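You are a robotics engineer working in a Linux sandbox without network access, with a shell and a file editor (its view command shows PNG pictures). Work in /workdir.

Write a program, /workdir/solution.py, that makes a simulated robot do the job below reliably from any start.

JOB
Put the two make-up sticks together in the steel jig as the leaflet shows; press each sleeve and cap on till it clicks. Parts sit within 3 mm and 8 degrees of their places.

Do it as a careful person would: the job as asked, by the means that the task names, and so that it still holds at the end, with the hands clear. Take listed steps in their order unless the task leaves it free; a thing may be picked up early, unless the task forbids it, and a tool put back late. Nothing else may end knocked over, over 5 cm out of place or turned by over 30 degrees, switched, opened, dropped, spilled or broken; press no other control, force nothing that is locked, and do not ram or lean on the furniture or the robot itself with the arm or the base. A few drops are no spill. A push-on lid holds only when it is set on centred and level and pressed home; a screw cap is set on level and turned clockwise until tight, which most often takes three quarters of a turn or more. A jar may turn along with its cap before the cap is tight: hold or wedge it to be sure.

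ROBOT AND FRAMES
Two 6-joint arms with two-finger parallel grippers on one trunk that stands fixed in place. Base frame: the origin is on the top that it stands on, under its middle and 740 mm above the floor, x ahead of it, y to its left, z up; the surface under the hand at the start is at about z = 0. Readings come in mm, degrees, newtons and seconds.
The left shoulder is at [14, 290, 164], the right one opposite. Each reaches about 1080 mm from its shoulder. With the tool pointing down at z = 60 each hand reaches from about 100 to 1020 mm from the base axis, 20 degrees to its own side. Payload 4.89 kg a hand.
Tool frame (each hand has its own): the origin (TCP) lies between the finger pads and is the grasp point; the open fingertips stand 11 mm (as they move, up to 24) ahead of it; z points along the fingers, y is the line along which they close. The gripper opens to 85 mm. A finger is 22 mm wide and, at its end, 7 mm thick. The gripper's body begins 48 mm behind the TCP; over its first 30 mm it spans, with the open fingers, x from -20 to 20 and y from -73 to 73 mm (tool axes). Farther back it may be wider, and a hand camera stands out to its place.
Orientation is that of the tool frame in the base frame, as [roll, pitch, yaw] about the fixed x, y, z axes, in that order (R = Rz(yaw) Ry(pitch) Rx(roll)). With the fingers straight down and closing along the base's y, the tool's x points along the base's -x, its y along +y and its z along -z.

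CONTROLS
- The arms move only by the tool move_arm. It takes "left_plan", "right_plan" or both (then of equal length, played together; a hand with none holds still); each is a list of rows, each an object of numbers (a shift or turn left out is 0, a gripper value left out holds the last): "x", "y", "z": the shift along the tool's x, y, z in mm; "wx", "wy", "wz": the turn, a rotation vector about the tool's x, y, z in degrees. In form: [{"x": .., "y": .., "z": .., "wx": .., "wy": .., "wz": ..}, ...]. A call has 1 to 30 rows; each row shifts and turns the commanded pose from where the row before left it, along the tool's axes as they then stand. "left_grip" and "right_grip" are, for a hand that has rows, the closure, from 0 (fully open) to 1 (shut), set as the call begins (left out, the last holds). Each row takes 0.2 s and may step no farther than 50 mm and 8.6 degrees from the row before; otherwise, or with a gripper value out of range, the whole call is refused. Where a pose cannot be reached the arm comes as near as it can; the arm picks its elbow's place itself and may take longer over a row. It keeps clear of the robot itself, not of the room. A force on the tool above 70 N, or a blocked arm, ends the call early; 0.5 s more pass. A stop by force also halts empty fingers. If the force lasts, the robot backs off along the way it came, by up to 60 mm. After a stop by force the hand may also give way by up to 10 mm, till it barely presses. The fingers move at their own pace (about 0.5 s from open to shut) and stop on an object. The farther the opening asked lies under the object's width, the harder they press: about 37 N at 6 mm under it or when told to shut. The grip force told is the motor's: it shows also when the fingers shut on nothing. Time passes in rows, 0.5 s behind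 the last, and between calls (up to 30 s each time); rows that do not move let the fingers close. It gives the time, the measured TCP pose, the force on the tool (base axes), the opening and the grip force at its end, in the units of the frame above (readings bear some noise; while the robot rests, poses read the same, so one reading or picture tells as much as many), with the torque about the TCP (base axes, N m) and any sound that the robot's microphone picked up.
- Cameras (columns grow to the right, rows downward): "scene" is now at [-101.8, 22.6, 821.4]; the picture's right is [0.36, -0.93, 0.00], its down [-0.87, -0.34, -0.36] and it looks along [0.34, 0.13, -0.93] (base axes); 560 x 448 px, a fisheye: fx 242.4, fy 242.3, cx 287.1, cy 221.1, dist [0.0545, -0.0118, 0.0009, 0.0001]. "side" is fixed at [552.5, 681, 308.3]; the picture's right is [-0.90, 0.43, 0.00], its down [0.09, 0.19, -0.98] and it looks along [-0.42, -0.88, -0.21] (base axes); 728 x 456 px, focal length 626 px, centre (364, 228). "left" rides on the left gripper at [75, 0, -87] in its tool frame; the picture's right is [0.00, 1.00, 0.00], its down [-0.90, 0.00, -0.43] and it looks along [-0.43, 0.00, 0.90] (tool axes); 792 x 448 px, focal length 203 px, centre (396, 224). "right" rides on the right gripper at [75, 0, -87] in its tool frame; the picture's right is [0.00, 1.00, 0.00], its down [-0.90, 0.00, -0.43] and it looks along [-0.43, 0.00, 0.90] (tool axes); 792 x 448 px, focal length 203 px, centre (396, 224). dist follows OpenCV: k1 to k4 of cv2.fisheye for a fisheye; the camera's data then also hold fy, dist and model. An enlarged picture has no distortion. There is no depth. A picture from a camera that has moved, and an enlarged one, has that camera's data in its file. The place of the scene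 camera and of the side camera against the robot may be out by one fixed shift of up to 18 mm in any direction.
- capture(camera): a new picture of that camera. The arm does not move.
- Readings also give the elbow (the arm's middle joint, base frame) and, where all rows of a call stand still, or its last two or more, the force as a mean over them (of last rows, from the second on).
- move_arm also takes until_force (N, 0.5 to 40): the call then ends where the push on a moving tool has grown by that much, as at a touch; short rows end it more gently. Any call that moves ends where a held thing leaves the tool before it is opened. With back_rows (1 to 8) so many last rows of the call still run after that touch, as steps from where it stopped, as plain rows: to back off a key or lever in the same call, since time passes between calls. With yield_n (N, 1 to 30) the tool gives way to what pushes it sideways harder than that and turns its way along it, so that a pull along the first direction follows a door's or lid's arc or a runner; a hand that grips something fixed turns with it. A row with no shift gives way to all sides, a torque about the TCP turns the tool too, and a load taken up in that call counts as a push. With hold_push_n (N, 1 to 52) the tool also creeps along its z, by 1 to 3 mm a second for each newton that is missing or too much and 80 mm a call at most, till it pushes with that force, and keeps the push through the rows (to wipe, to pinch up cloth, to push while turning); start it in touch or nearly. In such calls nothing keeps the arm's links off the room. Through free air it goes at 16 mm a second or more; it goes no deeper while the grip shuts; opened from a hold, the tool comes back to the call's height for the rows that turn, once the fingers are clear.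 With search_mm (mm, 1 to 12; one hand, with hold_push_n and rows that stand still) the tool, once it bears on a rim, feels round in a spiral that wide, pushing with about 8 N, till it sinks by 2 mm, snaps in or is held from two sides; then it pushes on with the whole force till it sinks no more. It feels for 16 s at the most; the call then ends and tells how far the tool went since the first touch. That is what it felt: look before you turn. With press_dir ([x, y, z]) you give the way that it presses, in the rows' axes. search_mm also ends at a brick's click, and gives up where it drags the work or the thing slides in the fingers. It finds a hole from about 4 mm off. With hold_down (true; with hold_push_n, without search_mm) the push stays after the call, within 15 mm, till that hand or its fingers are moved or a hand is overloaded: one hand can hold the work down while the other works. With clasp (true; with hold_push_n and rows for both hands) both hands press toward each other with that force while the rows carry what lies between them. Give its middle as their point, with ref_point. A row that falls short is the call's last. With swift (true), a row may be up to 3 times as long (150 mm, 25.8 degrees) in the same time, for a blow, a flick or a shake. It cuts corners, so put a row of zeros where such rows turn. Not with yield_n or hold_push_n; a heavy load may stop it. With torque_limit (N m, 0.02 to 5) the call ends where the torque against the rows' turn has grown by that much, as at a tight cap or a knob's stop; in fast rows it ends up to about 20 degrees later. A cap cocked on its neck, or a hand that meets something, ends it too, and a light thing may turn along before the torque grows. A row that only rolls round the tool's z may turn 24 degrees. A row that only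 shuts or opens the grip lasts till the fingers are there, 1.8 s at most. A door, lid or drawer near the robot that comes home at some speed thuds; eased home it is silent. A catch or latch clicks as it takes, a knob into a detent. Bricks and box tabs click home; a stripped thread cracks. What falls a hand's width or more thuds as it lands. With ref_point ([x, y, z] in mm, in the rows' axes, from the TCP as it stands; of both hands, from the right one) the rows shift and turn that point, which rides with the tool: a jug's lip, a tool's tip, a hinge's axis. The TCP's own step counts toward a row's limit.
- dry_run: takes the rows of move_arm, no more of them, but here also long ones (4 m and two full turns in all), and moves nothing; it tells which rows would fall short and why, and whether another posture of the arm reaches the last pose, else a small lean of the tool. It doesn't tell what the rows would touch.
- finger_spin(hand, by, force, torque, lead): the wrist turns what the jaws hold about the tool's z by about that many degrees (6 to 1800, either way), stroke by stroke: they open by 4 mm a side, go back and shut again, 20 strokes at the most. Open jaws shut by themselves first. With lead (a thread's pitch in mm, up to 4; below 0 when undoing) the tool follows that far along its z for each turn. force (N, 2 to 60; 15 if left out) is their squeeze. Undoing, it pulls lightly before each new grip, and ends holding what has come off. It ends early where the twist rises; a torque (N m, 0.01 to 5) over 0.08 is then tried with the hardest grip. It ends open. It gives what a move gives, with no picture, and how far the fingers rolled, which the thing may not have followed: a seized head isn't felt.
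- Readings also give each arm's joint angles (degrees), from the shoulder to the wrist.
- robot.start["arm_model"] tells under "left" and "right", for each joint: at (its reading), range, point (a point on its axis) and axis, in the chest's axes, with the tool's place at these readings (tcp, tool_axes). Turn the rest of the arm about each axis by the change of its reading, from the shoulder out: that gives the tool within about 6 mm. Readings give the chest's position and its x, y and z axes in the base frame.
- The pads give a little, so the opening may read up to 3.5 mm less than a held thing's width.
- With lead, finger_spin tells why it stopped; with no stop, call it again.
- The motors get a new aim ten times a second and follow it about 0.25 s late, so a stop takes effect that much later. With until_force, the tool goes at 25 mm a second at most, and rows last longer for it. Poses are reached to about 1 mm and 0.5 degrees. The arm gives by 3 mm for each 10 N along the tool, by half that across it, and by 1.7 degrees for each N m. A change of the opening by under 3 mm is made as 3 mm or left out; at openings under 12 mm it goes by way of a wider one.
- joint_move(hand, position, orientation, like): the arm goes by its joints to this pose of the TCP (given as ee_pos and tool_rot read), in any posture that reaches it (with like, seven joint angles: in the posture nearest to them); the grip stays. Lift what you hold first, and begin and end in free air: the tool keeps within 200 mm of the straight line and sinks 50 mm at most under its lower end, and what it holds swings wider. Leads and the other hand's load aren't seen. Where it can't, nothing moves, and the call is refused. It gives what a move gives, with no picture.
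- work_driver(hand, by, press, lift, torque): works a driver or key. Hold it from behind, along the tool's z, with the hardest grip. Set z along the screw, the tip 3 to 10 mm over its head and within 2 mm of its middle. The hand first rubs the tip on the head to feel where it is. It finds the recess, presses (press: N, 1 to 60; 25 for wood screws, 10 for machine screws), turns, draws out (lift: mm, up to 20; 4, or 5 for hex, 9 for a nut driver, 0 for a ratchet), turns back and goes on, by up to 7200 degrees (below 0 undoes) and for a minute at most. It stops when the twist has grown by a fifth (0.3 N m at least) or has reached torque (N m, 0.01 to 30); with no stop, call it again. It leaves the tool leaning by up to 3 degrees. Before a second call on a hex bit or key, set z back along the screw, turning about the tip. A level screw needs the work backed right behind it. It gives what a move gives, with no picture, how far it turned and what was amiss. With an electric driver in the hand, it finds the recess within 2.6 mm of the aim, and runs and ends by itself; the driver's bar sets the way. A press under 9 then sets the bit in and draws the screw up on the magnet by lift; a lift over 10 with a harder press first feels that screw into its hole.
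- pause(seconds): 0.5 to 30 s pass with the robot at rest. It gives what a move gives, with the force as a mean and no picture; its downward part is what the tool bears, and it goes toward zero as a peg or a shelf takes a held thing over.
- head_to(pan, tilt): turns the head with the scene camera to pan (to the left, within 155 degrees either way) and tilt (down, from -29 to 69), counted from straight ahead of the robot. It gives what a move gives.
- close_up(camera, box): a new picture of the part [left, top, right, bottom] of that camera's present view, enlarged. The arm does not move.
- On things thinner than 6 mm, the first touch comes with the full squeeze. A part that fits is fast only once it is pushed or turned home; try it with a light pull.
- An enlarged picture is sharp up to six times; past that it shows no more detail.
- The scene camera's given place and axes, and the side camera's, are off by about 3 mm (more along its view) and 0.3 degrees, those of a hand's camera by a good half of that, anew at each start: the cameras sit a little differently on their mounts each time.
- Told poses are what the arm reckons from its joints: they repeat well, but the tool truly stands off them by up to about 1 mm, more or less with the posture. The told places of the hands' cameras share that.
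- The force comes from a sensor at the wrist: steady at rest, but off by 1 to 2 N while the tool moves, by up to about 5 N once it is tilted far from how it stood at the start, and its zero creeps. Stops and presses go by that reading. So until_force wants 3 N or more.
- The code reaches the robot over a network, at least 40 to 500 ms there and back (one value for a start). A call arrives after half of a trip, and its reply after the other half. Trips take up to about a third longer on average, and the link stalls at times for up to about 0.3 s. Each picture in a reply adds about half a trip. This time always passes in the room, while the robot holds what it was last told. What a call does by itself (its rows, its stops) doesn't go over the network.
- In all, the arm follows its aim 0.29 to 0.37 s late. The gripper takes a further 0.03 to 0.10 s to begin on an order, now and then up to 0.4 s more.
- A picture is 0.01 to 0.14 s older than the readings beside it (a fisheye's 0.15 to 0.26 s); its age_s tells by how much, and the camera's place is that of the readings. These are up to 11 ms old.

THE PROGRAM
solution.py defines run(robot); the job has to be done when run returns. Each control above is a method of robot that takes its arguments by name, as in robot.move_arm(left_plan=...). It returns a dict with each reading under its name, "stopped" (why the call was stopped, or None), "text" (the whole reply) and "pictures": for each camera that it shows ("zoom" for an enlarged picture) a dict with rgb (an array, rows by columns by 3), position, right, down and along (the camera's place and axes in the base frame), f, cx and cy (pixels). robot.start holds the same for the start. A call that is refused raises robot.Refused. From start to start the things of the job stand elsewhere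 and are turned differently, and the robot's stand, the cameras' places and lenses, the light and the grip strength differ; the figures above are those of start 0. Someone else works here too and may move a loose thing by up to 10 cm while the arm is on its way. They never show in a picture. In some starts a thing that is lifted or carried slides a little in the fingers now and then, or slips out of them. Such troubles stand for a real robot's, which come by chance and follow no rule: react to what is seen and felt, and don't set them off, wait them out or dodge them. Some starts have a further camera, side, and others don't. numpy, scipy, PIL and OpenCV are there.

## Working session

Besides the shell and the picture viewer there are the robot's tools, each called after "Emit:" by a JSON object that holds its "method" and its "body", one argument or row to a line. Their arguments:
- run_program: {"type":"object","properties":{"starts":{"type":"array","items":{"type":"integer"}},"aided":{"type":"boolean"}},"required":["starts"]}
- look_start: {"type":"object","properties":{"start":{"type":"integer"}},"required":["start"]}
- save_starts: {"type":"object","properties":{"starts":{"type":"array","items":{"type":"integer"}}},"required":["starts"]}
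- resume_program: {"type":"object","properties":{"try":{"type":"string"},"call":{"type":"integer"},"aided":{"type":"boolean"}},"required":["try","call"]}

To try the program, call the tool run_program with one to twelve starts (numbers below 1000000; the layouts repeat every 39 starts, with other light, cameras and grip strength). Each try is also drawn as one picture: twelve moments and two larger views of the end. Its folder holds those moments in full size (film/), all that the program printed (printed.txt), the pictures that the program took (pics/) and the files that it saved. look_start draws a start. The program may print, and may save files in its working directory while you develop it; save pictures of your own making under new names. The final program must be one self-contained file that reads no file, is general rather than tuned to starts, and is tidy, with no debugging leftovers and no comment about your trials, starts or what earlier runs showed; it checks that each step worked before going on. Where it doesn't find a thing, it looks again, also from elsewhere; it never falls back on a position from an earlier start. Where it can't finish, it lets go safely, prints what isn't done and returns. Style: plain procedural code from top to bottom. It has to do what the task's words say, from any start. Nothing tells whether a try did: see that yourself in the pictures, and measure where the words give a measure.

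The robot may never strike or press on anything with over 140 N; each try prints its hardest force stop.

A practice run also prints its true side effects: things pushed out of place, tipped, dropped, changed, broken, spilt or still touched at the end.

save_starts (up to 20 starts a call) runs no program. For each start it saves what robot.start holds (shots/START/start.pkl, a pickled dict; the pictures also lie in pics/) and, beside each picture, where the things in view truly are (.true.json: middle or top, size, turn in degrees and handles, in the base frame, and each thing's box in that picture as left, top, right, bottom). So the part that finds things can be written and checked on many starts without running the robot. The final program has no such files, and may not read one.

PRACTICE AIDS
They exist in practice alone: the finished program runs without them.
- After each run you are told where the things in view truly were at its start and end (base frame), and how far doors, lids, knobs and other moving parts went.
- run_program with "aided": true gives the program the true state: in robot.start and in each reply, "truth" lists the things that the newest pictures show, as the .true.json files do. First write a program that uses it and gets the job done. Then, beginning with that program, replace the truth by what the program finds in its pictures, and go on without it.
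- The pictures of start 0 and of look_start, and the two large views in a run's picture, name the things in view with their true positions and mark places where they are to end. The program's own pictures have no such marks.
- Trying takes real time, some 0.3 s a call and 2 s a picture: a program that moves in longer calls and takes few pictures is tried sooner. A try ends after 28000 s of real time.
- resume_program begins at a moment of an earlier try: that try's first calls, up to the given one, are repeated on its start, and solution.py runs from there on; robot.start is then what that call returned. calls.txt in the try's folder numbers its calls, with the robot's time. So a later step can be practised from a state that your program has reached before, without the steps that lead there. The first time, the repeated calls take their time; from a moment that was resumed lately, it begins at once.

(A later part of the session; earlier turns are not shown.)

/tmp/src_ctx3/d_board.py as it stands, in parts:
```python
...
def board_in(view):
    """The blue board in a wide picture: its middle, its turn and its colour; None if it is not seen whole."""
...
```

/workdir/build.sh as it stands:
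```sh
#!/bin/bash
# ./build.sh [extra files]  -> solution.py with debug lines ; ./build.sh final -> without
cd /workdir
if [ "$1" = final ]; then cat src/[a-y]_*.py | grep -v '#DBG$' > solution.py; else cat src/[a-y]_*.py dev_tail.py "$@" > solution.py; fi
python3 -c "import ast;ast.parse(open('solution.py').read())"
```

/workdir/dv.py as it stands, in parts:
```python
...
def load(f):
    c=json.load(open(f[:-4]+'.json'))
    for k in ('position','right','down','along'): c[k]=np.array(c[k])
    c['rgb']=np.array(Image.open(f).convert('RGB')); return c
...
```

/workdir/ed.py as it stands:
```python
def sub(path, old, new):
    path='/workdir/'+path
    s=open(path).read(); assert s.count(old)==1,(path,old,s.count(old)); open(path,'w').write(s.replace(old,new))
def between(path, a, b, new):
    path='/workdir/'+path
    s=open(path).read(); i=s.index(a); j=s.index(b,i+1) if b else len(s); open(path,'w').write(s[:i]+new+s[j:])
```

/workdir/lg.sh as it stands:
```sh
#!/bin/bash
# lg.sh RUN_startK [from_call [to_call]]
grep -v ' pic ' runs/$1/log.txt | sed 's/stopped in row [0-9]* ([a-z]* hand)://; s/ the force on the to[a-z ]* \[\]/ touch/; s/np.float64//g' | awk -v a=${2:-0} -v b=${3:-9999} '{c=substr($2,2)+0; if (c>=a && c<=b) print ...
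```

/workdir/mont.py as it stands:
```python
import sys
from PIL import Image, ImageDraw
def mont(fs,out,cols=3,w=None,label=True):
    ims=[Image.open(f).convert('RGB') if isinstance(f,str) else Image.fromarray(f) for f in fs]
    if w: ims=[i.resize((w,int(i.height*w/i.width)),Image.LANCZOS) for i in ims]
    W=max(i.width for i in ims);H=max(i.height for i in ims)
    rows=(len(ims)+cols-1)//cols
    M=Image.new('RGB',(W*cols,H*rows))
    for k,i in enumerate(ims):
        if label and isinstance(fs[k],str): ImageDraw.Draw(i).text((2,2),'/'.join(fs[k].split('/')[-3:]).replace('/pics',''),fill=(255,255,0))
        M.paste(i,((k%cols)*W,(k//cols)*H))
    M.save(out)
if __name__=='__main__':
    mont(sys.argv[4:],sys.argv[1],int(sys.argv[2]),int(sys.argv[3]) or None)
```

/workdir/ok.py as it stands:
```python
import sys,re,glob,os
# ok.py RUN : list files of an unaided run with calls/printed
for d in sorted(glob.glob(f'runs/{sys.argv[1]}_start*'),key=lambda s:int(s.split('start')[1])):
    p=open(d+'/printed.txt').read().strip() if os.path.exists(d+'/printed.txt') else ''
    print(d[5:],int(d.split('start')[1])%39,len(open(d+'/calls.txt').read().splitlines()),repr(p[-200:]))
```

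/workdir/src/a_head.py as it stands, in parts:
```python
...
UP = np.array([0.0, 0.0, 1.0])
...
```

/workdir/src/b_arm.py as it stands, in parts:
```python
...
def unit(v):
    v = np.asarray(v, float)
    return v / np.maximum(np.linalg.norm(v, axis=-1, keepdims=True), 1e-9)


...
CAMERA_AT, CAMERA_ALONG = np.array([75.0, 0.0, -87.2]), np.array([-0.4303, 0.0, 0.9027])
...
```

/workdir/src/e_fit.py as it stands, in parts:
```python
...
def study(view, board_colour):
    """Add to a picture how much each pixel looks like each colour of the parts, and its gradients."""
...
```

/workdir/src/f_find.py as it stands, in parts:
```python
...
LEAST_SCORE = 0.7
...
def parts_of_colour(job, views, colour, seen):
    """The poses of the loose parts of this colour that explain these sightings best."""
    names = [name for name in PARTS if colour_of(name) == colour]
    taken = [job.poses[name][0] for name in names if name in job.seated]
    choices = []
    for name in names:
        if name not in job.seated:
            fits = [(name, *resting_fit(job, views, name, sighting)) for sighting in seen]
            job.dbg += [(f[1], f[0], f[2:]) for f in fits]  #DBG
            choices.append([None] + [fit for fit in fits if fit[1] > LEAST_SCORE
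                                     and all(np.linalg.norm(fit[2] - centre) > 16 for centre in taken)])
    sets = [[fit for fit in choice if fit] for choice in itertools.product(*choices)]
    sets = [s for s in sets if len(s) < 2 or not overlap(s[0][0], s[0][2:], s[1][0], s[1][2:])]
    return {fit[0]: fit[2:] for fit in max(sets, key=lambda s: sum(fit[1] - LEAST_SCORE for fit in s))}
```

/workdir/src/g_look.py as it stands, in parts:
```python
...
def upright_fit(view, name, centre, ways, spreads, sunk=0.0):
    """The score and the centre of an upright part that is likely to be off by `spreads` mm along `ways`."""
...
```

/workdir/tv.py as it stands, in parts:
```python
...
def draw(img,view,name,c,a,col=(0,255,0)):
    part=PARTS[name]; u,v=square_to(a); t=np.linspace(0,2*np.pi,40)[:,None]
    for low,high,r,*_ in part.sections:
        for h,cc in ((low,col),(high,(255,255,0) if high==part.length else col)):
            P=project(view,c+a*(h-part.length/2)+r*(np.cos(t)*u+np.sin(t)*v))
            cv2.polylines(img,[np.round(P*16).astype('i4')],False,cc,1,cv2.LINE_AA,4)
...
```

```bash
cd /workdir && W=200 ./lg.sh 027_start1047 0 22 | head -14; python3 - <<'E'
from ed import *
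sub('src/f_find.py','''            choices.append([None] + [fit for fit in fits if fit[1] > LEAST_SCORE
                                     and all(np.linalg.norm(fit[2] - centre) > 16 for centre in taken)])
''','''            choices.append([None] + [fit for fit in fits if fit[1] > LEAST_SCORE and all(
                np.linalg.norm((fit[2] - centre) * (1, 1, 0.6)) > 16 for centre in taken)])
''')
E
./build.sh final && python3 lint.py; diff old/final_v1.py solution.py; cp solution.py old/final_v2.py
```

```text
 703.1 c1   held black cap 1.25 shift [ 0.84 -1.72 27.82] true ([-2.5, -0.1, 45.5], 0) grip [ 0.   0.  16.4] near/far 0.35 1.25
 703.1 c1   carry black cap 7 rows; low end z [113, 126, 153]
 705.7 c3   held black cap 1.21 shift [ 0.73 -1.71 28.03] true ([-2.3, 0.1, 45.9], 0) grip [ 0.   0.  16.4] near/far 0.20 1.21
 715.2 c7     down [ 0.91 -0.57 39.57] rim at 43.00
 722.2 c8     !  it sank and bears again, or  []
 722.2 c8     search [0.41 0.13 2.77]
 728.0 c12    tips on top [ 0.2 -0.2  1.1] w 12.80
 730.0 c13    press 22 moved [ 0.8 -1.  -1.1] F [-0.5  0.3 21.3] w 13.20
 732.0 c14    ! None ['heard: snap']
 732.0 c14    press 32 moved [-0.1 -0.6 -1.3] F [-2.2  2.2 33.1] w 13.60
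 735.7 c17  put in black cap
 742.6 c22  survey {'pink cap': ([308.0, -368.0, 17.0], 90)}
unused top set()
1545 lines
315,316c315,317
<     points = p[:, None] + core @ np.swapaxes(R, -1, -2)
<     gaps = [to_furniture(job, points), to_parts(job, points), to_stands(job, points), to_backdrop(job, points)]
---
>     points, farther = (p[:, None] + np.r_[core, core + (0, 0, sag)] @ np.swapaxes(R, -1, -2)
>                        for sag in (grip.sag, grip.sag + 12))
>     gaps = [to_furniture(job, points), to_parts(job, farther), to_stands(job, points), to_backdrop(job, points)]
806,807c807,808
<             choices.append([None] + [fit for fit in fits if fit[1] > LEAST_SCORE
<                                      and all(np.linalg.norm(fit[2] - centre) > 16 for centre in taken)])
---
>             choices.append([None] + [fit for fit in fits if fit[1] > LEAST_SCORE and all(
>                 np.linalg.norm((fit[2] - centre) * (1, 1, 0.6)) > 16 for centre in taken)])
1255c1256
<     job.held = grip
---
>     job.held, grip.sag = grip, 0.0
1352c1353,1356
<     """Where the foot of the upright part is in the tool's frame, after any slide between the pads; None if askew."""
---
>     """Where the foot of the upright part is in the tool's frame, after any slide between the pads; None if askew.
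> 
>     Notes how far the part has sagged; one that is not made out is taken to hang as low as it can.
>     """
1354,1358c1358,1368
<     centre = p + R @ grip.centre
<     view = look(job, grip.hand, centre - 4 * UP, part.length / 2 + 14, without_fingers=False)
<     score, slid = upright_fit(view, grip.name, centre, R.T, (1.5, 1.5, 12))
<     centre = slid if abs(slid[2] - centre[2]) > 4.5 else upright_fit(view, grip.name, centre, R.T[:2], (2, 2))[1]
<     return (centre - part.length / 2 * UP - p) @ R if score > 0.55 else None
---
>     gripped = p + R @ grip.centre
>     view = look(job, grip.hand, gripped - 4 * UP, part.length / 2 + 14, without_fingers=False)
>     near, far = (upright_fit(view, grip.name, gripped - sag * UP, R.T, (1.5, 1.5, 12)) for sag in (0, 24))
>     score, centre = far if far[0] > near[0] + 0.25 else near
>     if abs(centre[2] - gripped[2]) < 4.5:
>         centre = upright_fit(view, grip.name, gripped, R.T[:2], (2, 2))[1]
>     if score < 0.55:
>         grip.sag = part.length - KINDS[part.kind].tips
>         return None
>     grip.sag = max(gripped[2] - centre[2], 0.0)
>     return (centre - part.length / 2 * UP - p) @ R
1411c1421,1423
<     if foot is None or not feel_toward(job, hand, seat - R @ foot + 6 * UP, R, 5, 8):
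---
>     if foot is None or (grip.sag > 10 and not lift(job, grip)):
>         return False
>     if not feel_toward(job, hand, seat - R @ foot + 6 * UP, R, 5, 8):
1510,1513c1522,1525
<     """Look at both finished sticks and tell if one is not seen standing in its pocket."""
<     for cap in [name for name in job.seated if PARTS[name].kind == "cap"]:
<         if not any(work_with(job, hand) and aim_at_seat(job, hand, cap) for hand in (job.hand, other_hand(job.hand))):
<             print("The", PARTS[cap].stick, "stick is not seen in its pocket.")
---
>     """Look at both sticks and tell if one is not seen standing in its pocket."""
>     for top in [name for stick in job.pockets for name in stack_of(job, stick)[-1:]]:
>         if not any(work_with(job, hand) and aim_at_seat(job, hand, top) for hand in (job.hand, other_hand(job.hand))):
>             print("The", PARTS[top].stick, "stick is not seen in its pocket.")
```

Emit:
{"method": "run_program", "body": {
  "starts": [1050,1051,1052,1053,1054,1055,1056,1057,1058,1059,1060,1061]
}}

```text
start 1050: the program ran to its end; ended at 1527 s after 623 calls; force stops 0; side effects: none; picture: runs/028_start1050/film.png
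truly, at the start (base frame, mm): black twist base middle [165.0, 70.0, 14.0], turned -2.0 degrees; foundation refill middle [211.0, 84.0, 36.0], turned 75.0 degrees; pink twist base middle [207.0, -144.0, 18.0], turned 62.0 degrees; blush refill middle [145.0, -215.0, 12.0], turned 90.0 degrees; slim gold sleeve middle [404.0, -37.0, 19.0], turned -150.0 degrees; black stick cap middle [385.0, 29.0, 21.0], turned 123.0 degrees; wide gold sleeve middle [203.0, -357.0, 26.0], turned 155.0 degrees; pink stick cap middle [391.0, -186.0, 25.0], turned -153.0 degrees; stick leaflet middle [585.0, -125.0, 133.0], turned -92.0 degrees; blue work board middle [316.0, -105.0, 7.0], turned -90.0 degrees; steel jig middle [286.0, -105.0, 18.0], turned -90.0 degrees
truly, at the end (base frame, mm): black twist base middle [286.0, -73.0, 30.0], turned 159.0 degrees; foundation refill middle [286.0, -73.0, 55.0], turned -71.0 degrees; pink twist base middle [286.0, -140.0, 30.0], turned -102.0 degrees; blush refill middle [286.0, -140.0, 51.0], turned -120.0 degrees; slim gold sleeve middle [286.0, -73.0, 57.0], turned 148.0 degrees; black stick cap middle [286.0, -73.0, 65.0], turned 13.0 degrees; wide gold sleeve middle [286.0, -140.0, 53.0], turned 6.0 degrees; pink stick cap middle [286.0, -140.0, 61.0], turned 120.0 degrees

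start 1051: the program ran to its end; ended at 787 s after 383 calls; force stops 0; side effects: none; picture: runs/028_start1051/film.png
truly, at the start (base frame, mm): black twist base middle [190.0, -108.0, 18.0], turned 96.0 degrees; foundation refill middle [207.0, 272.0, 36.0], turned 50.0 degrees; pink twist base middle [179.0, -239.0, 18.0], turned 45.0 degrees; blush refill middle [299.0, -274.0, 32.0], turned 95.0 degrees; slim gold sleeve middle [262.0, 165.0, 19.0], turned 53.0 degrees; black stick cap middle [306.0, 135.0, 21.0], turned 149.0 degrees; wide gold sleeve middle [414.0, -205.0, 26.0], turned -33.0 degrees; pink stick cap middle [405.0, -264.0, 25.0], turned -118.0 degrees; stick leaflet middle [573.0, 27.0, 133.0], turned -90.0 degrees; blue work board middle [316.0, -5.0, 7.0], turned -90.0 degrees; steel jig middle [286.0, -5.0, 18.0], turned -90.0 degrees
truly, at the end (base frame, mm): black twist base middle [286.0, 28.0, 30.0], turned 162.0 degrees; foundation refill middle [286.0, 28.0, 55.0], turned 84.0 degrees; pink twist base middle [287.0, -38.0, 30.0], turned 75.0 degrees; blush refill middle [287.0, -38.0, 51.0], turned -25.0 degrees; slim gold sleeve middle [286.0, 28.0, 57.0], turned -132.0 degrees; black stick cap middle [286.0, 28.0, 65.0], turned 55.0 degrees; wide gold sleeve middle [287.0, -38.0, 53.0], turned -144.0 degrees; pink stick cap middle [287.0, -38.0, 61.0], turned -155.0 degrees

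start 1052: the program ran to its end; ended at 734 s after 372 calls; force stops 0; side effects: none; picture: runs/028_start1052/film.png
truly, at the start (base frame, mm): black twist base middle [135.0, 234.0, 18.0], turned 179.0 degrees; foundation refill middle [210.0, 264.0, 36.0], turned 31.0 degrees; pink twist base middle [387.0, -63.0, 18.0], turned 46.0 degrees; blush refill middle [371.0, -141.0, 32.0], turned -34.0 degrees; slim gold sleeve middle [261.0, 293.0, 15.0], turned 67.0 degrees; black stick cap middle [319.0, 48.0, 21.0], turned 165.0 degrees; wide gold sleeve middle [260.0, -142.0, 26.0], turned -16.0 degrees; pink stick cap middle [121.0, -86.0, 25.0], turned -117.0 degrees; stick leaflet middle [545.0, -28.0, 133.0], turned -87.0 degrees
truly, at the end (base frame, mm): black twist base middle [236.0, 27.0, 30.0], turned -45.0 degrees; foundation refill middle [236.0, 27.0, 55.0], turned 63.0 degrees; pink twist base middle [235.0, -38.0, 30.0], turned -84.0 degrees; blush refill middle [235.0, -39.0, 51.0], turned -164.0 degrees; slim gold sleeve middle [236.0, 27.0, 57.0], turned -69.0 degrees; black stick cap middle [236.0, 27.0, 65.0], turned -119.0 degrees; wide gold sleeve middle [235.0, -38.0, 53.0], turned -166.0 degrees; pink stick cap middle [235.0, -38.0, 61.0], turned -75.0 degrees

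start 1053: the program ran to its end; ended at 691 s after 342 calls; force stops 0; side effects: none; picture: runs/028_start1053/film.png
truly, at the start (base frame, mm): black twist base middle [282.0, 174.0, 18.0], turned 121.0 degrees; foundation refill middle [314.0, 240.0, 28.0], turned -88.0 degrees; pink twist base middle [371.0, -437.0, 10.0], turned -48.0 degrees; blush refill middle [192.0, -193.0, 32.0], turned 95.0 degrees; slim gold sleeve middle [436.0, 129.0, 19.0], turned 160.0 degrees; black stick cap middle [410.0, 48.0, 21.0], turned 116.0 degrees; wide gold sleeve middle [223.0, -258.0, 26.0], turned -112.0 degrees; pink stick cap middle [209.0, -354.0, 25.0], turned -117.0 degrees; stick leaflet middle [597.0, -154.0, 133.0], turned -94.0 degrees; blue work board middle [316.0, -105.0, 7.0], turned -90.0 degrees; steel jig middle [286.0, -105.0, 18.0], turned -90.0 degrees
truly, at the end (base frame, mm): black twist base middle [286.0, -72.0, 30.0], turned 167.0 degrees; foundation refill middle [287.0, -72.0, 55.0], turned 63.0 degrees; pink twist base middle [287.0, -138.0, 30.0], turned -169.0 degrees; blush refill middle [287.0, -138.0, 51.0], turned 64.0 degrees; slim gold sleeve middle [286.0, -72.0, 57.0], turned -41.0 degrees; black stick cap middle [286.0, -72.0, 65.0], turned -59.0 degrees; wide gold sleeve middle [287.0, -138.0, 53.0], turned 83.0 degrees; pink stick cap middle [287.0, -138.0, 61.0], turned 6.0 degrees

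start 1054: the program ran to its end; ended at 1385 s after 597 calls; force stops 0; side effects: none; picture: runs/028_start1054/film.png
truly, at the start (base frame, mm): black twist base middle [293.0, 99.0, 18.0], turned 178.0 degrees; foundation refill middle [395.0, 59.0, 36.0], turned 153.0 degrees; pink twist base middle [268.0, -272.0, 18.0], turned -26.0 degrees; blush refill middle [429.0, -39.0, 32.0], turned 48.0 degrees; slim gold sleeve middle [397.0, 241.0, 19.0], turned -176.0 degrees; black stick cap middle [396.0, 117.0, 21.0], turned -75.0 degrees; wide gold sleeve middle [227.0, 169.0, 26.0], turned -115.0 degrees; pink stick cap middle [441.0, 21.0, 25.0], turned 117.0 degrees; stick leaflet middle [595.0, -12.0, 133.0], turned -85.0 degrees; blue work board middle [316.0, -5.0, 7.0], turned -90.0 degrees; steel jig middle [286.0, -5.0, 18.0], turned -90.0 degrees
truly, at the end (base frame, mm): black twist base middle [286.0, 28.0, 30.0], turned -103.0 degrees; foundation refill middle [287.0, 28.0, 55.0], turned -16.0 degrees; pink twist base middle [287.0, -38.0, 30.0], turned -97.0 degrees; blush refill middle [287.0, -38.0, 51.0], turned -148.0 degrees; slim gold sleeve middle [286.0, 28.0, 57.0], turned -23.0 degrees; black stick cap middle [286.0, 28.0, 65.0], turned -98.0 degrees; wide gold sleeve middle [287.0, -38.0, 53.0], turned 140.0 degrees; pink stick cap middle [287.0, -38.0, 61.0], turned -142.0 degrees

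start 1055: the program ran to its end; ended at 923 s after 436 calls; force stops 0; side effects: none; picture: runs/028_start1055/film.png
truly, at the start (base frame, mm): black twist base middle [240.0, 262.0, 18.0], turned -52.0 degrees; foundation refill middle [314.0, 131.0, 36.0], turned -176.0 degrees; pink twist base middle [365.0, -102.0, 18.0], turned -124.0 degrees; blush refill middle [93.0, -81.0, 12.0], turned 91.0 degrees; slim gold sleeve middle [259.0, 205.0, 19.0], turned 106.0 degrees; black stick cap middle [392.0, 74.0, 21.0], turned -179.0 degrees; wide gold sleeve middle [256.0, -220.0, 26.0], turned -170.0 degrees; pink stick cap middle [249.0, -157.0, 25.0], turned 155.0 degrees; stick leaflet middle [543.0, 47.0, 133.0], turned -89.0 degrees; blue work board middle [266.0, 45.0, 7.0], turned -90.0 degrees; steel jig middle [236.0, 45.0, 18.0], turned -90.0 degrees
truly, at the end (base frame, mm): black twist base middle [236.0, 77.0, 30.0], turned -97.0 degrees; foundation refill middle [236.0, 77.0, 55.0], turned 8.0 degrees; pink twist base middle [236.0, 12.0, 30.0], turned 88.0 degrees; blush refill middle [236.0, 12.0, 51.0], turned 177.0 degrees; slim gold sleeve middle [236.0, 77.0, 57.0], turned -106.0 degrees; black stick cap middle [236.0, 77.0, 65.0], turned 74.0 degrees; wide gold sleeve middle [236.0, 12.0, 53.0], turned 30.0 degrees; pink stick cap middle [236.0, 12.0, 61.0], turned -44.0 degrees

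start 1056: the program ran to its end; ended at 1098 s after 564 calls; force stops 0; side effects: none; picture: runs/028_start1056/film.png
truly, at the start (base frame, mm): black twist base middle [299.0, 357.0, 10.0], turned 176.0 degrees; foundation refill middle [157.0, 81.0, 36.0], turned 99.0 degrees; pink twist base middle [380.0, -32.0, 18.0], turned 116.0 degrees; blush refill middle [344.0, -120.0, 32.0], turned -138.0 degrees; slim gold sleeve middle [130.0, -79.0, 19.0], turned -125.0 degrees; black stick cap middle [200.0, 344.0, 18.0], turned -27.0 degrees; wide gold sleeve middle [259.0, -218.0, 26.0], turned -122.0 degrees; pink stick cap middle [142.0, -220.0, 25.0], turned 154.0 degrees; stick leaflet middle [535.0, 40.0, 133.0], turned -93.0 degrees; blue work board middle [266.0, 45.0, 7.0], turned -90.0 degrees; steel jig middle [236.0, 45.0, 18.0], turned -90.0 degrees
truly, at the end (base frame, mm): black twist base middle [236.0, 78.0, 30.0], turned -155.0 degrees; foundation refill middle [236.0, 79.0, 55.0], turned -99.0 degrees; pink twist base middle [237.0, 12.0, 30.0], turned -51.0 degrees; blush refill middle [237.0, 12.0, 51.0], turned 70.0 degrees; slim gold sleeve middle [236.0, 78.0, 57.0], turned 167.0 degrees; black stick cap middle [236.0, 78.0, 65.0], turned -19.0 degrees; wide gold sleeve middle [237.0, 12.0, 53.0], turned 101.0 degrees; pink stick cap middle [237.0, 12.0, 61.0], turned -100.0 degrees

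start 1057: the program ran to its end; ended at 761 s after 375 calls; force stops 0; side effects: none; picture: runs/028_start1057/film.png
truly, at the start (base frame, mm): black twist base middle [222.0, 240.0, 10.0], turned 150.0 degrees; foundation refill middle [368.0, -36.0, 36.0], turned -72.0 degrees; pink twist base middle [395.0, -325.0, 18.0], turned 10.0 degrees; blush refill middle [345.0, -367.0, 32.0], turned -118.0 degrees; slim gold sleeve middle [344.0, 237.0, 11.0], turned -71.0 degrees; black stick cap middle [157.0, 95.0, 17.0], turned -152.0 degrees; wide gold sleeve middle [208.0, -1.0, 26.0], turned -70.0 degrees; pink stick cap middle [397.0, -430.0, 17.0], turned 75.0 degrees; stick leaflet middle [574.0, -121.0, 133.0], turned -92.0 degrees
truly, at the end (base frame, mm): black twist base middle [287.0, -72.0, 30.0], turned 89.0 degrees; foundation refill middle [286.0, -72.0, 55.0], turned 93.0 degrees; pink twist base middle [287.0, -138.0, 30.0], turned -110.0 degrees; blush refill middle [287.0, -138.0, 51.0], turned 100.0 degrees; slim gold sleeve middle [287.0, -72.0, 57.0], turned -55.0 degrees; black stick cap middle [287.0, -72.0, 65.0], turned 177.0 degrees; wide gold sleeve middle [287.0, -138.0, 53.0], turned 110.0 degrees; pink stick cap middle [287.0, -138.0, 61.0], turned 60.0 degrees

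start 1058: the program ran to its end; ended at 760 s after 424 calls; force stops 0; side effects: none; picture: runs/028_start1058/film.png
truly, at the start (base frame, mm): black twist base middle [384.0, 157.0, 18.0], turned -47.0 degrees; foundation refill middle [32.0, 108.0, 28.0], turned -45.0 degrees; pink twist base middle [351.0, 58.0, 18.0], turned 43.0 degrees; blush refill middle [366.0, -275.0, 32.0], turned -179.0 degrees; slim gold sleeve middle [444.0, 13.0, 19.0], turned 180.0 degrees; black stick cap middle [315.0, 116.0, 21.0], turned -100.0 degrees; wide gold sleeve middle [195.0, -225.0, 26.0], turned 23.0 degrees; pink stick cap middle [426.0, -72.0, 25.0], turned -154.0 degrees; stick leaflet middle [577.0, 29.0, 133.0], turned -91.0 degrees
truly, at the end (base frame, mm): black twist base middle [286.0, 28.0, 30.0], turned 69.0 degrees; foundation refill middle [286.0, 28.0, 55.0], turned 28.0 degrees; pink twist base middle [286.0, -38.0, 30.0], turned -31.0 degrees; blush refill middle [286.0, -38.0, 51.0], turned 16.0 degrees; slim gold sleeve middle [286.0, 28.0, 57.0], turned 165.0 degrees; black stick cap middle [286.0, 28.0, 65.0], turned 126.0 degrees; wide gold sleeve middle [286.0, -38.0, 53.0], turned -126.0 degrees; pink stick cap middle [286.0, -38.0, 61.0], turned -48.0 degrees

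start 1059: the program ran to its end; ended at 733 s after 323 calls; force stops 0; side effects: none; picture: runs/028_start1059/film.png
truly, at the start (base frame, mm): black twist base middle [203.0, -56.0, 18.0], turned 39.0 degrees; foundation refill middle [407.0, 165.0, 36.0], turned -147.0 degrees; pink twist base middle [224.0, 115.0, 18.0], turned -35.0 degrees; blush refill middle [255.0, -352.0, 24.0], turned -129.0 degrees; slim gold sleeve middle [376.0, 244.0, 19.0], turned 166.0 degrees; black stick cap middle [298.0, 152.0, 21.0], turned -10.0 degrees; wide gold sleeve middle [371.0, 95.0, 26.0], turned 52.0 degrees; pink stick cap middle [187.0, -133.0, 25.0], turned 93.0 degrees; stick leaflet middle [590.0, -49.0, 133.0], turned -85.0 degrees; blue work board middle [316.0, -5.0, 7.0], turned -90.0 degrees; steel jig middle [286.0, -5.0, 18.0], turned -90.0 degrees
truly, at the end (base frame, mm): black twist base middle [286.0, 28.0, 30.0], turned 89.0 degrees; foundation refill middle [286.0, 28.0, 55.0], turned -34.0 degrees; pink twist base middle [286.0, -39.0, 30.0], turned 134.0 degrees; blush refill middle [286.0, -39.0, 51.0], turned 68.0 degrees; slim gold sleeve middle [286.0, 28.0, 57.0], turned 107.0 degrees; black stick cap middle [286.0, 28.0, 65.0], turned 56.0 degrees; wide gold sleeve middle [286.0, -39.0, 53.0], turned -125.0 degrees; pink stick cap middle [286.0, -39.0, 61.0], turned 25.0 degrees

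start 1060: the program ran to its end; ended at 764 s after 365 calls; force stops 0; side effects: none; picture: runs/028_start1060/film.png
truly, at the start (base frame, mm): black twist base middle [405.0, 155.0, 18.0], turned 136.0 degrees; foundation refill middle [391.0, 12.0, 36.0], turned -140.0 degrees; pink twist base middle [221.0, -163.0, 18.0], turned -112.0 degrees; blush refill middle [194.0, -357.0, 32.0], turned -165.0 degrees; slim gold sleeve middle [238.0, 175.0, 19.0], turned 169.0 degrees; black stick cap middle [369.0, -157.0, 21.0], turned -80.0 degrees; wide gold sleeve middle [183.0, -274.0, 26.0], turned -139.0 degrees; pink stick cap middle [388.0, -337.0, 25.0], turned 38.0 degrees; stick leaflet middle [592.0, -67.0, 133.0], turned -85.0 degrees; blue work board middle [316.0, -105.0, 7.0], turned -90.0 degrees
truly, at the end (base frame, mm): black twist base middle [286.0, -71.0, 30.0], turned 146.0 degrees; foundation refill middle [286.0, -71.0, 55.0], turned 35.0 degrees; pink twist base middle [286.0, -137.0, 30.0], turned -157.0 degrees; blush refill middle [286.0, -137.0, 51.0], turned -135.0 degrees; slim gold sleeve middle [286.0, -71.0, 57.0], turned 46.0 degrees; black stick cap middle [286.0, -71.0, 65.0], turned 148.0 degrees; wide gold sleeve middle [286.0, -137.0, 53.0], turned -94.0 degrees; pink stick cap middle [286.0, -137.0, 61.0], turned 38.0 degrees

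start 1061: the program ran to its end; ended at 810 s after 373 calls; force stops 0; side effects: none; picture: runs/028_start1061/film.png
truly, at the start (base frame, mm): black twist base middle [351.0, 94.0, 18.0], turned 104.0 degrees; foundation refill middle [310.0, 255.0, 8.0], turned -177.0 degrees; pink twist base middle [119.0, -303.0, 16.0], turned 124.0 degrees; blush refill middle [370.0, -144.0, 32.0], turned 89.0 degrees; slim gold sleeve middle [249.0, 51.0, 19.0], turned 171.0 degrees; black stick cap middle [307.0, -138.0, 21.0], turned 116.0 degrees; wide gold sleeve middle [354.0, -227.0, 26.0], turned 28.0 degrees; pink stick cap middle [395.0, -90.0, 25.0], turned -163.0 degrees; stick leaflet middle [541.0, -28.0, 133.0], turned -92.0 degrees
truly, at the end (base frame, mm): black twist base middle [236.0, -22.0, 30.0], turned 152.0 degrees; foundation refill middle [236.0, -23.0, 55.0], turned -22.0 degrees; pink twist base middle [236.0, -88.0, 30.0], turned 22.0 degrees; blush refill middle [237.0, -88.0, 51.0], turned -44.0 degrees; slim gold sleeve middle [236.0, -22.0, 57.0], turned -46.0 degrees; black stick cap middle [236.0, -22.0, 65.0], turned 39.0 degrees; wide gold sleeve middle [236.0, -88.0, 53.0], turned -119.0 degrees; pink stick cap middle [236.0, -88.0, 61.0], turned 87.0 degrees
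```

```bash
cd /workdir && cmp solution.py old/final_v2.py && echo "solution.py == final_v2" && python3 ok.py 028; cat > seq.py <<'E'
import sys,glob,json,numpy as np
# seq.py RUN_startK : times at which the program surveyed from above, and picture names around them
for d in sys.argv[1:]:
    calls=[l.split() for l in open(f'runs/{d}/calls.txt')]
    caps=[c for c in calls if c[3] in('close_up','capture')]
    pics=[p for p in sorted(glob.glob(f'runs/{d}/pics/*.png')) if not p.split('/')[-1].startswith('000')]
    out=[]
    for c,p in zip(caps,pics):
        j=json.load(open(p[:-4]+'.json'))
        if j['position'][2]>600 and 'zoom' in p and j['position'][1]>0: out.append(f"{float(c[1]):.0f}s:{p.split('/')[-1][:3]}")
    print(d,len(caps),'pics; surveys:',' '.join(out))
E
mv seq.py surveys.py; python3 surveys.py $(ls runs | grep ^028)
```

```text
solution.py == final_v2
028_start1050 36 623 ''
028_start1051 37 383 ''
028_start1052 38 372 ''
028_start1053 0 342 ''
028_start1054 1 597 ''
028_start1055 2 436 ''
028_start1056 3 564 ''
028_start1057 4 375 ''
028_start1058 5 424 ''
028_start1059 6 323 ''
028_start1060 7 365 ''
028_start1061 8 373 ''
028_start1050 88 pics; surveys: 21s:015 940s:449
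028_start1051 54 pics; surveys: 20s:015
028_start1052 55 pics; surveys: 20s:015
028_start1053 49 pics; surveys: 20s:015
028_start1054 88 pics; surveys: 20s:015 339s:200 439s:246 1038s:500
028_start1055 65 pics; surveys: 21s:015 282s:173 642s:357
028_start1056 89 pics; surveys: 20s:015 71s:039 742s:420 925s:527
028_start1057 55 pics; surveys: 20s:015
028_start1058 81 pics; surveys: 18s:014
028_start1059 49 pics; surveys: 20s:015
028_start1060 54 pics; surveys: 20s:015 472s:268
028_start1061 52 pics; surveys: 21s:015
```

```bash
cd /workdir && cat > sheet.py <<'E'
import sys,glob
from PIL import Image,ImageDraw
d,a,b=sys.argv[1],int(sys.argv[2]),int(sys.argv[3])
calls=[l.split() for l in open(f'runs/{d}/calls.txt')]
caps=[c for c in calls if c[3] in('close_up','capture')]
pics=[p for p in sorted(glob.glob(f'runs/{d}/pics/*.png')) if not p.split('/')[-1].startswith('000')]
sel=[(c,p) for c,p in zip(caps,pics) if a<=float(c[1])<=b]
W,H,cols=198,112,8
M=Image.new('RGB',(W*cols,H*((len(sel)+cols-1)//cols)))
for k,(c,p) in enumerate(sel):
    i=Image.open(p).convert('RGB').resize((W,H),Image.LANCZOS); ImageDraw.Draw(i).text((2,2),f"{float(c[1]):.0f}s c{c[0]}",fill=(255,255,0)); M.paste(i,(k%cols*W,k//cols*H))
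M.save(sys.argv[4])
E
python3 sheet.py 028_start1050 0 9999 /tmp/s1.png; python3 sheet.py 028_start1054 0 9999 /tmp/s2.png
```

```text
(no output)
```

View /tmp/s1.png

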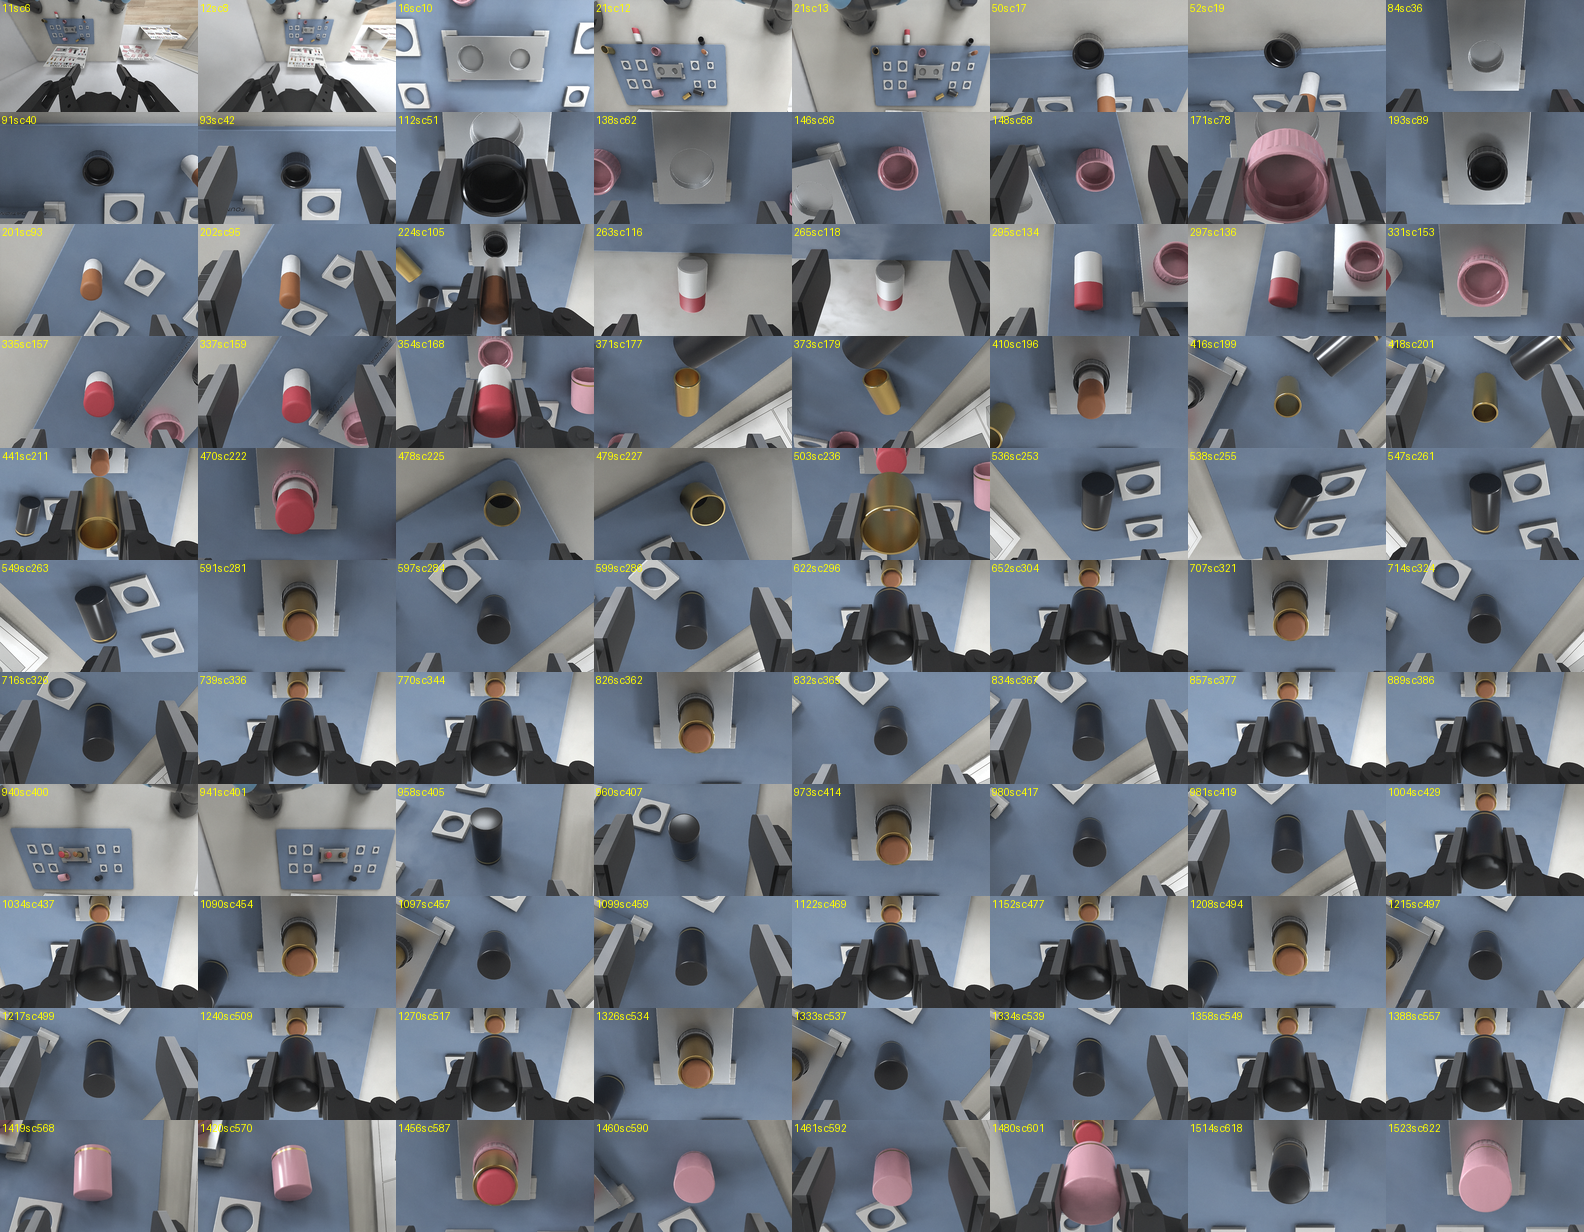

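View /tmp/s2.png

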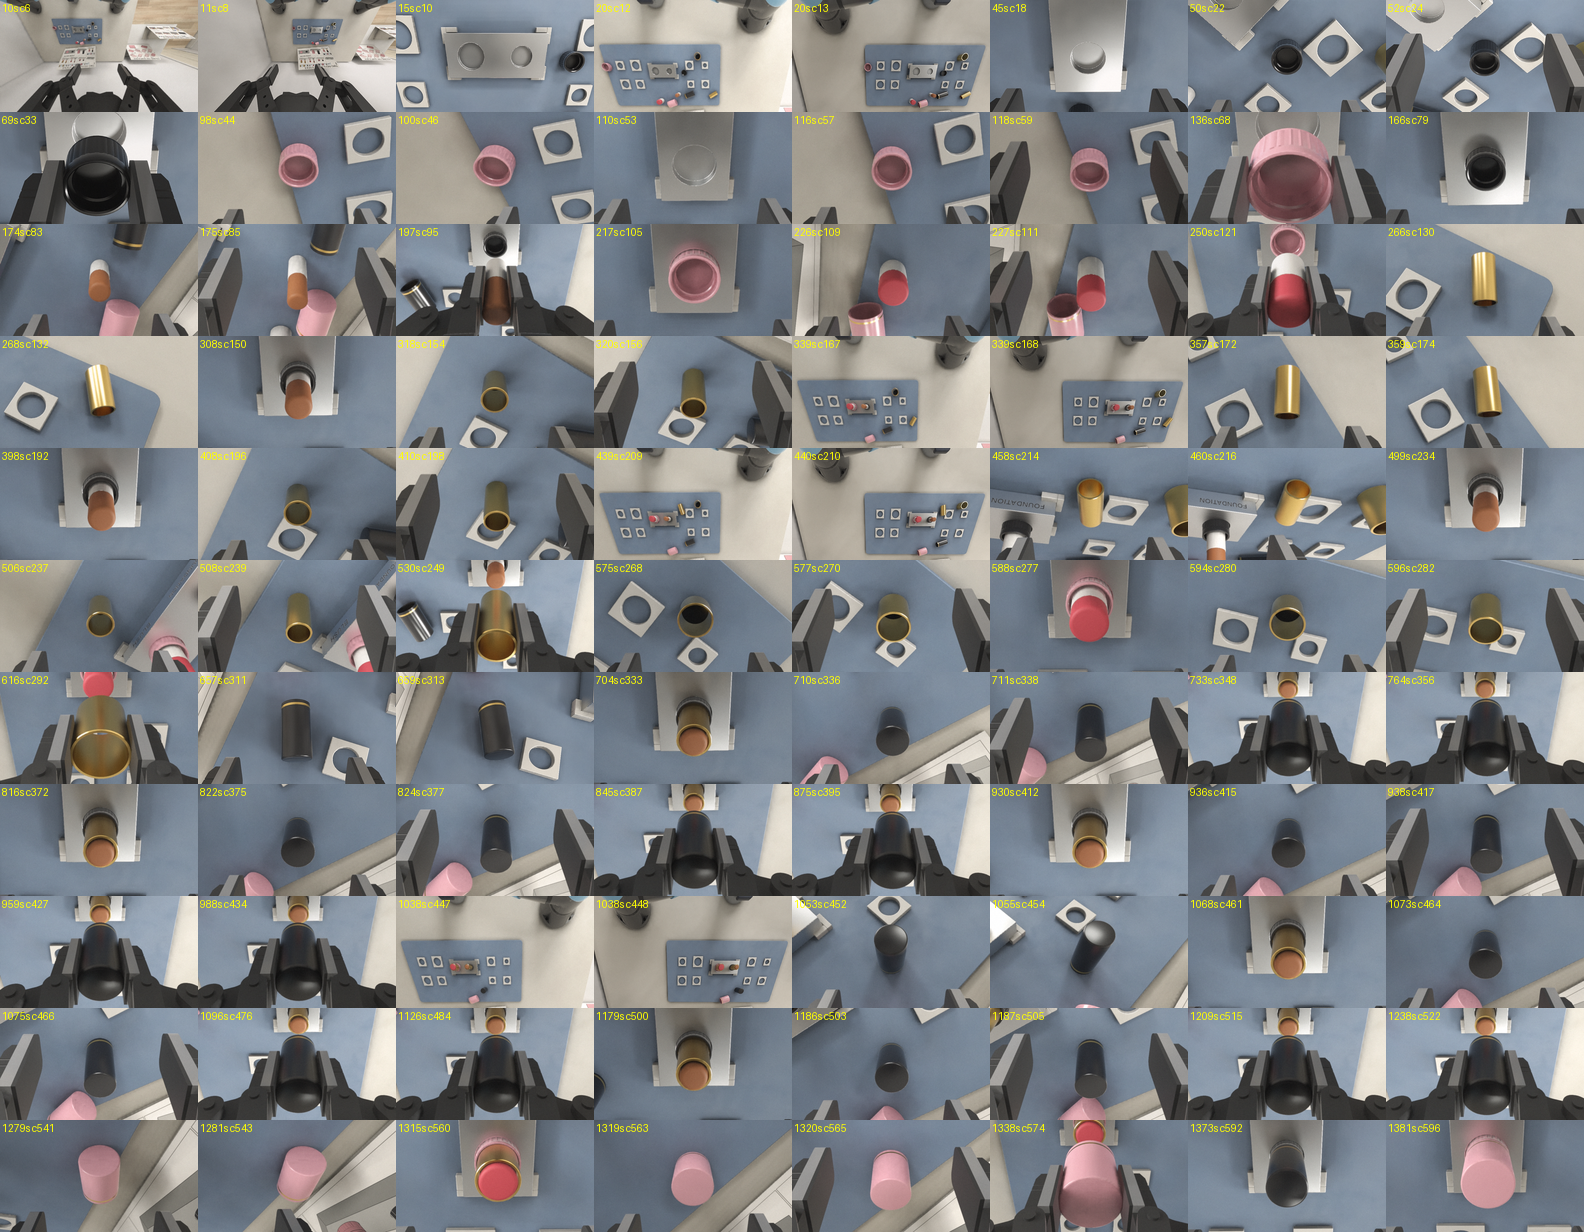

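```bash
cd /workdir && cat > t23.py <<'E'
from tv import *
import sys
def pics_of(d):
    calls=[l.split() for l in open(f'runs/{d}/calls.txt')]
    caps=[c for c in calls if c[3] in('close_up','capture')]
    pics=[p for p in sorted(glob.glob(f'runs/{d}/pics/*.png')) if not p.split('/')[-1].startswith('000')]
    return {int(c[0]):p for c,p in zip(caps,pics)}
def pose_of(v):
    y=v['right']; z=unit(CAMERA_ALONG[2]*v['along']+(-0.4303)*v['down']); x=np.cross(y,z); R=np.stack([x,y,z],1)
    return v['position']-R@CAMERA_AT,R
if __name__=='__main__':
  ims=[]
  for d,cs in (('028_start1050',(296,304,336,344,549,557)),('028_start1054',(348,356,515,522))):
    P=pics_of(d); col=board_in(dv.load(P[6]))[2]
    for c in cs:
        v=dv.load(P[c]); p,R=pose_of(v); view=study(v,col); g=p+R@np.array([0,0,16.4]); t=time.process_time()
        near,far=(upright_fit(view,'black cap',g-s*UP,R.T,(1.5,1.5,12)) for s in (0,24))
        flat=upright_fit(view,'black cap',g,R.T[:2],(2,2))
        print(d,c,p.round(1),*[f"{n} {f[0]:.2f} {((f[1]-g)@R).round(1)}" for n,f in (('near',near),('far',far),('flat',flat))],f"{time.process_time()-t:.1f}s")
        if c in (296,348):
            img=v['rgb'].copy(); draw(img,view,'black cap',near[1],UP,(255,0,0)); draw(img,view,'black cap',flat[1],UP,(0,255,0)); ims.append(img)
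  mont(ims,'/tmp/m1.png',2)
E
python3 t23.py; sed -n 296,308p runs/028_start1050/calls.txt | tr '\n' ';'; echo; sed -n 557,567p runs/028_start1050/calls.txt | tr '\n' ';'
```

```text
028_start1050 296 [285.6 -70.6 164.6] near 1.16 [ 1.9 -0.6 -3.7] far 0.32 [ 0.  -0.6 21. ] flat 0.80 [-2.3 -0.2  0. ] 0.3s
028_start1050 304 [285.1 -70.3 164.4] near 1.13 [ 2.  -0.5 -3.9] far 0.31 [-0.2 -0.4 22.6] flat 0.76 [-2.3 -0.   0. ] 0.3s
028_start1050 336 [285.8 -71.6 164.2] near 1.16 [ 2.5 -0.5 -4.4] far 0.33 [-0.  -0.6 20.3] flat 0.58 [ 0.6 -0.5 -0. ] 0.3s
028_start1050 344 [285.3 -71.  168.8] near 1.12 [ 2.2 -0.5 -4.2] far 0.26 [ 0.3 -0.8 21.9] flat 0.55 [ 0.5 -0.3  0. ] 0.3s
028_start1050 549 [286.1 -72.  164.6] near 1.14 [ 1.8 -0.6 -3.2] far 0.35 [ 0.6 -0.7 26.6] flat 0.82 [-1.9 -0.4 -0. ] 0.3s
028_start1050 557 [285.7 -72.4 164.5] near 1.13 [ 1.9 -0.6 -3.3] far 0.77 [-1.  -0.4 -0.9] flat 0.80 [-1.9 -0.4 -0. ] 0.3s
028_start1054 348 [286.4  28.2 170.1] near 1.14 [ 2.   0.7 -3.4] far 0.36 [-0.1  0.6 32.3] flat 0.82 [-1.8  0.3 -0. ] 0.3s
028_start1054 356 [285.3  28.4 170.1] near 1.14 [ 1.9  0.7 -3.3] far 0.80 [-1.3  0.5 -0.6] flat 0.81 [-1.9  0.3 -0. ] 0.3s
028_start1054 515 [286.7  27.1 162.5] near 1.18 [ 1.8  0.7 -5.8] far 0.33 [ 0.   0.4 25.4] flat 0.61 [-0.9  0.1 -0. ] 0.3s
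028_start1054 522 [285.5  27.6 163. ] near 1.18 [ 1.5  0.7 -5.6] far 0.25 [-0.3  0.2 25.4] flat 0.59 [-1.  0.  0.] 0.3s
296 621.6 s close_up;297 624.3 s move_arm;298 627.4 s move_arm;299 628.8 s move_arm;300 646.3 s move_arm;301 647.4 s move_arm;302 650.2 s move_arm;303 651.9 s move_arm;304 652.1 s close_up;305 654.9 s move_arm;306 657.9 s move_arm;307 659.4 s move_arm;308 676.8 s move_arm;
557 1388.1 s close_up;558 1390.9 s move_arm;559 1394.2 s move_arm;560 1395.6 s move_arm;561 1404.4 s move_arm;562 1405.6 s move_arm;563 1407.7 s move_arm;564 1412.7 s move_arm;565 1412.9 s dry_run;566 1414.2 s move_arm;567 1418.5 s move_arm;
```

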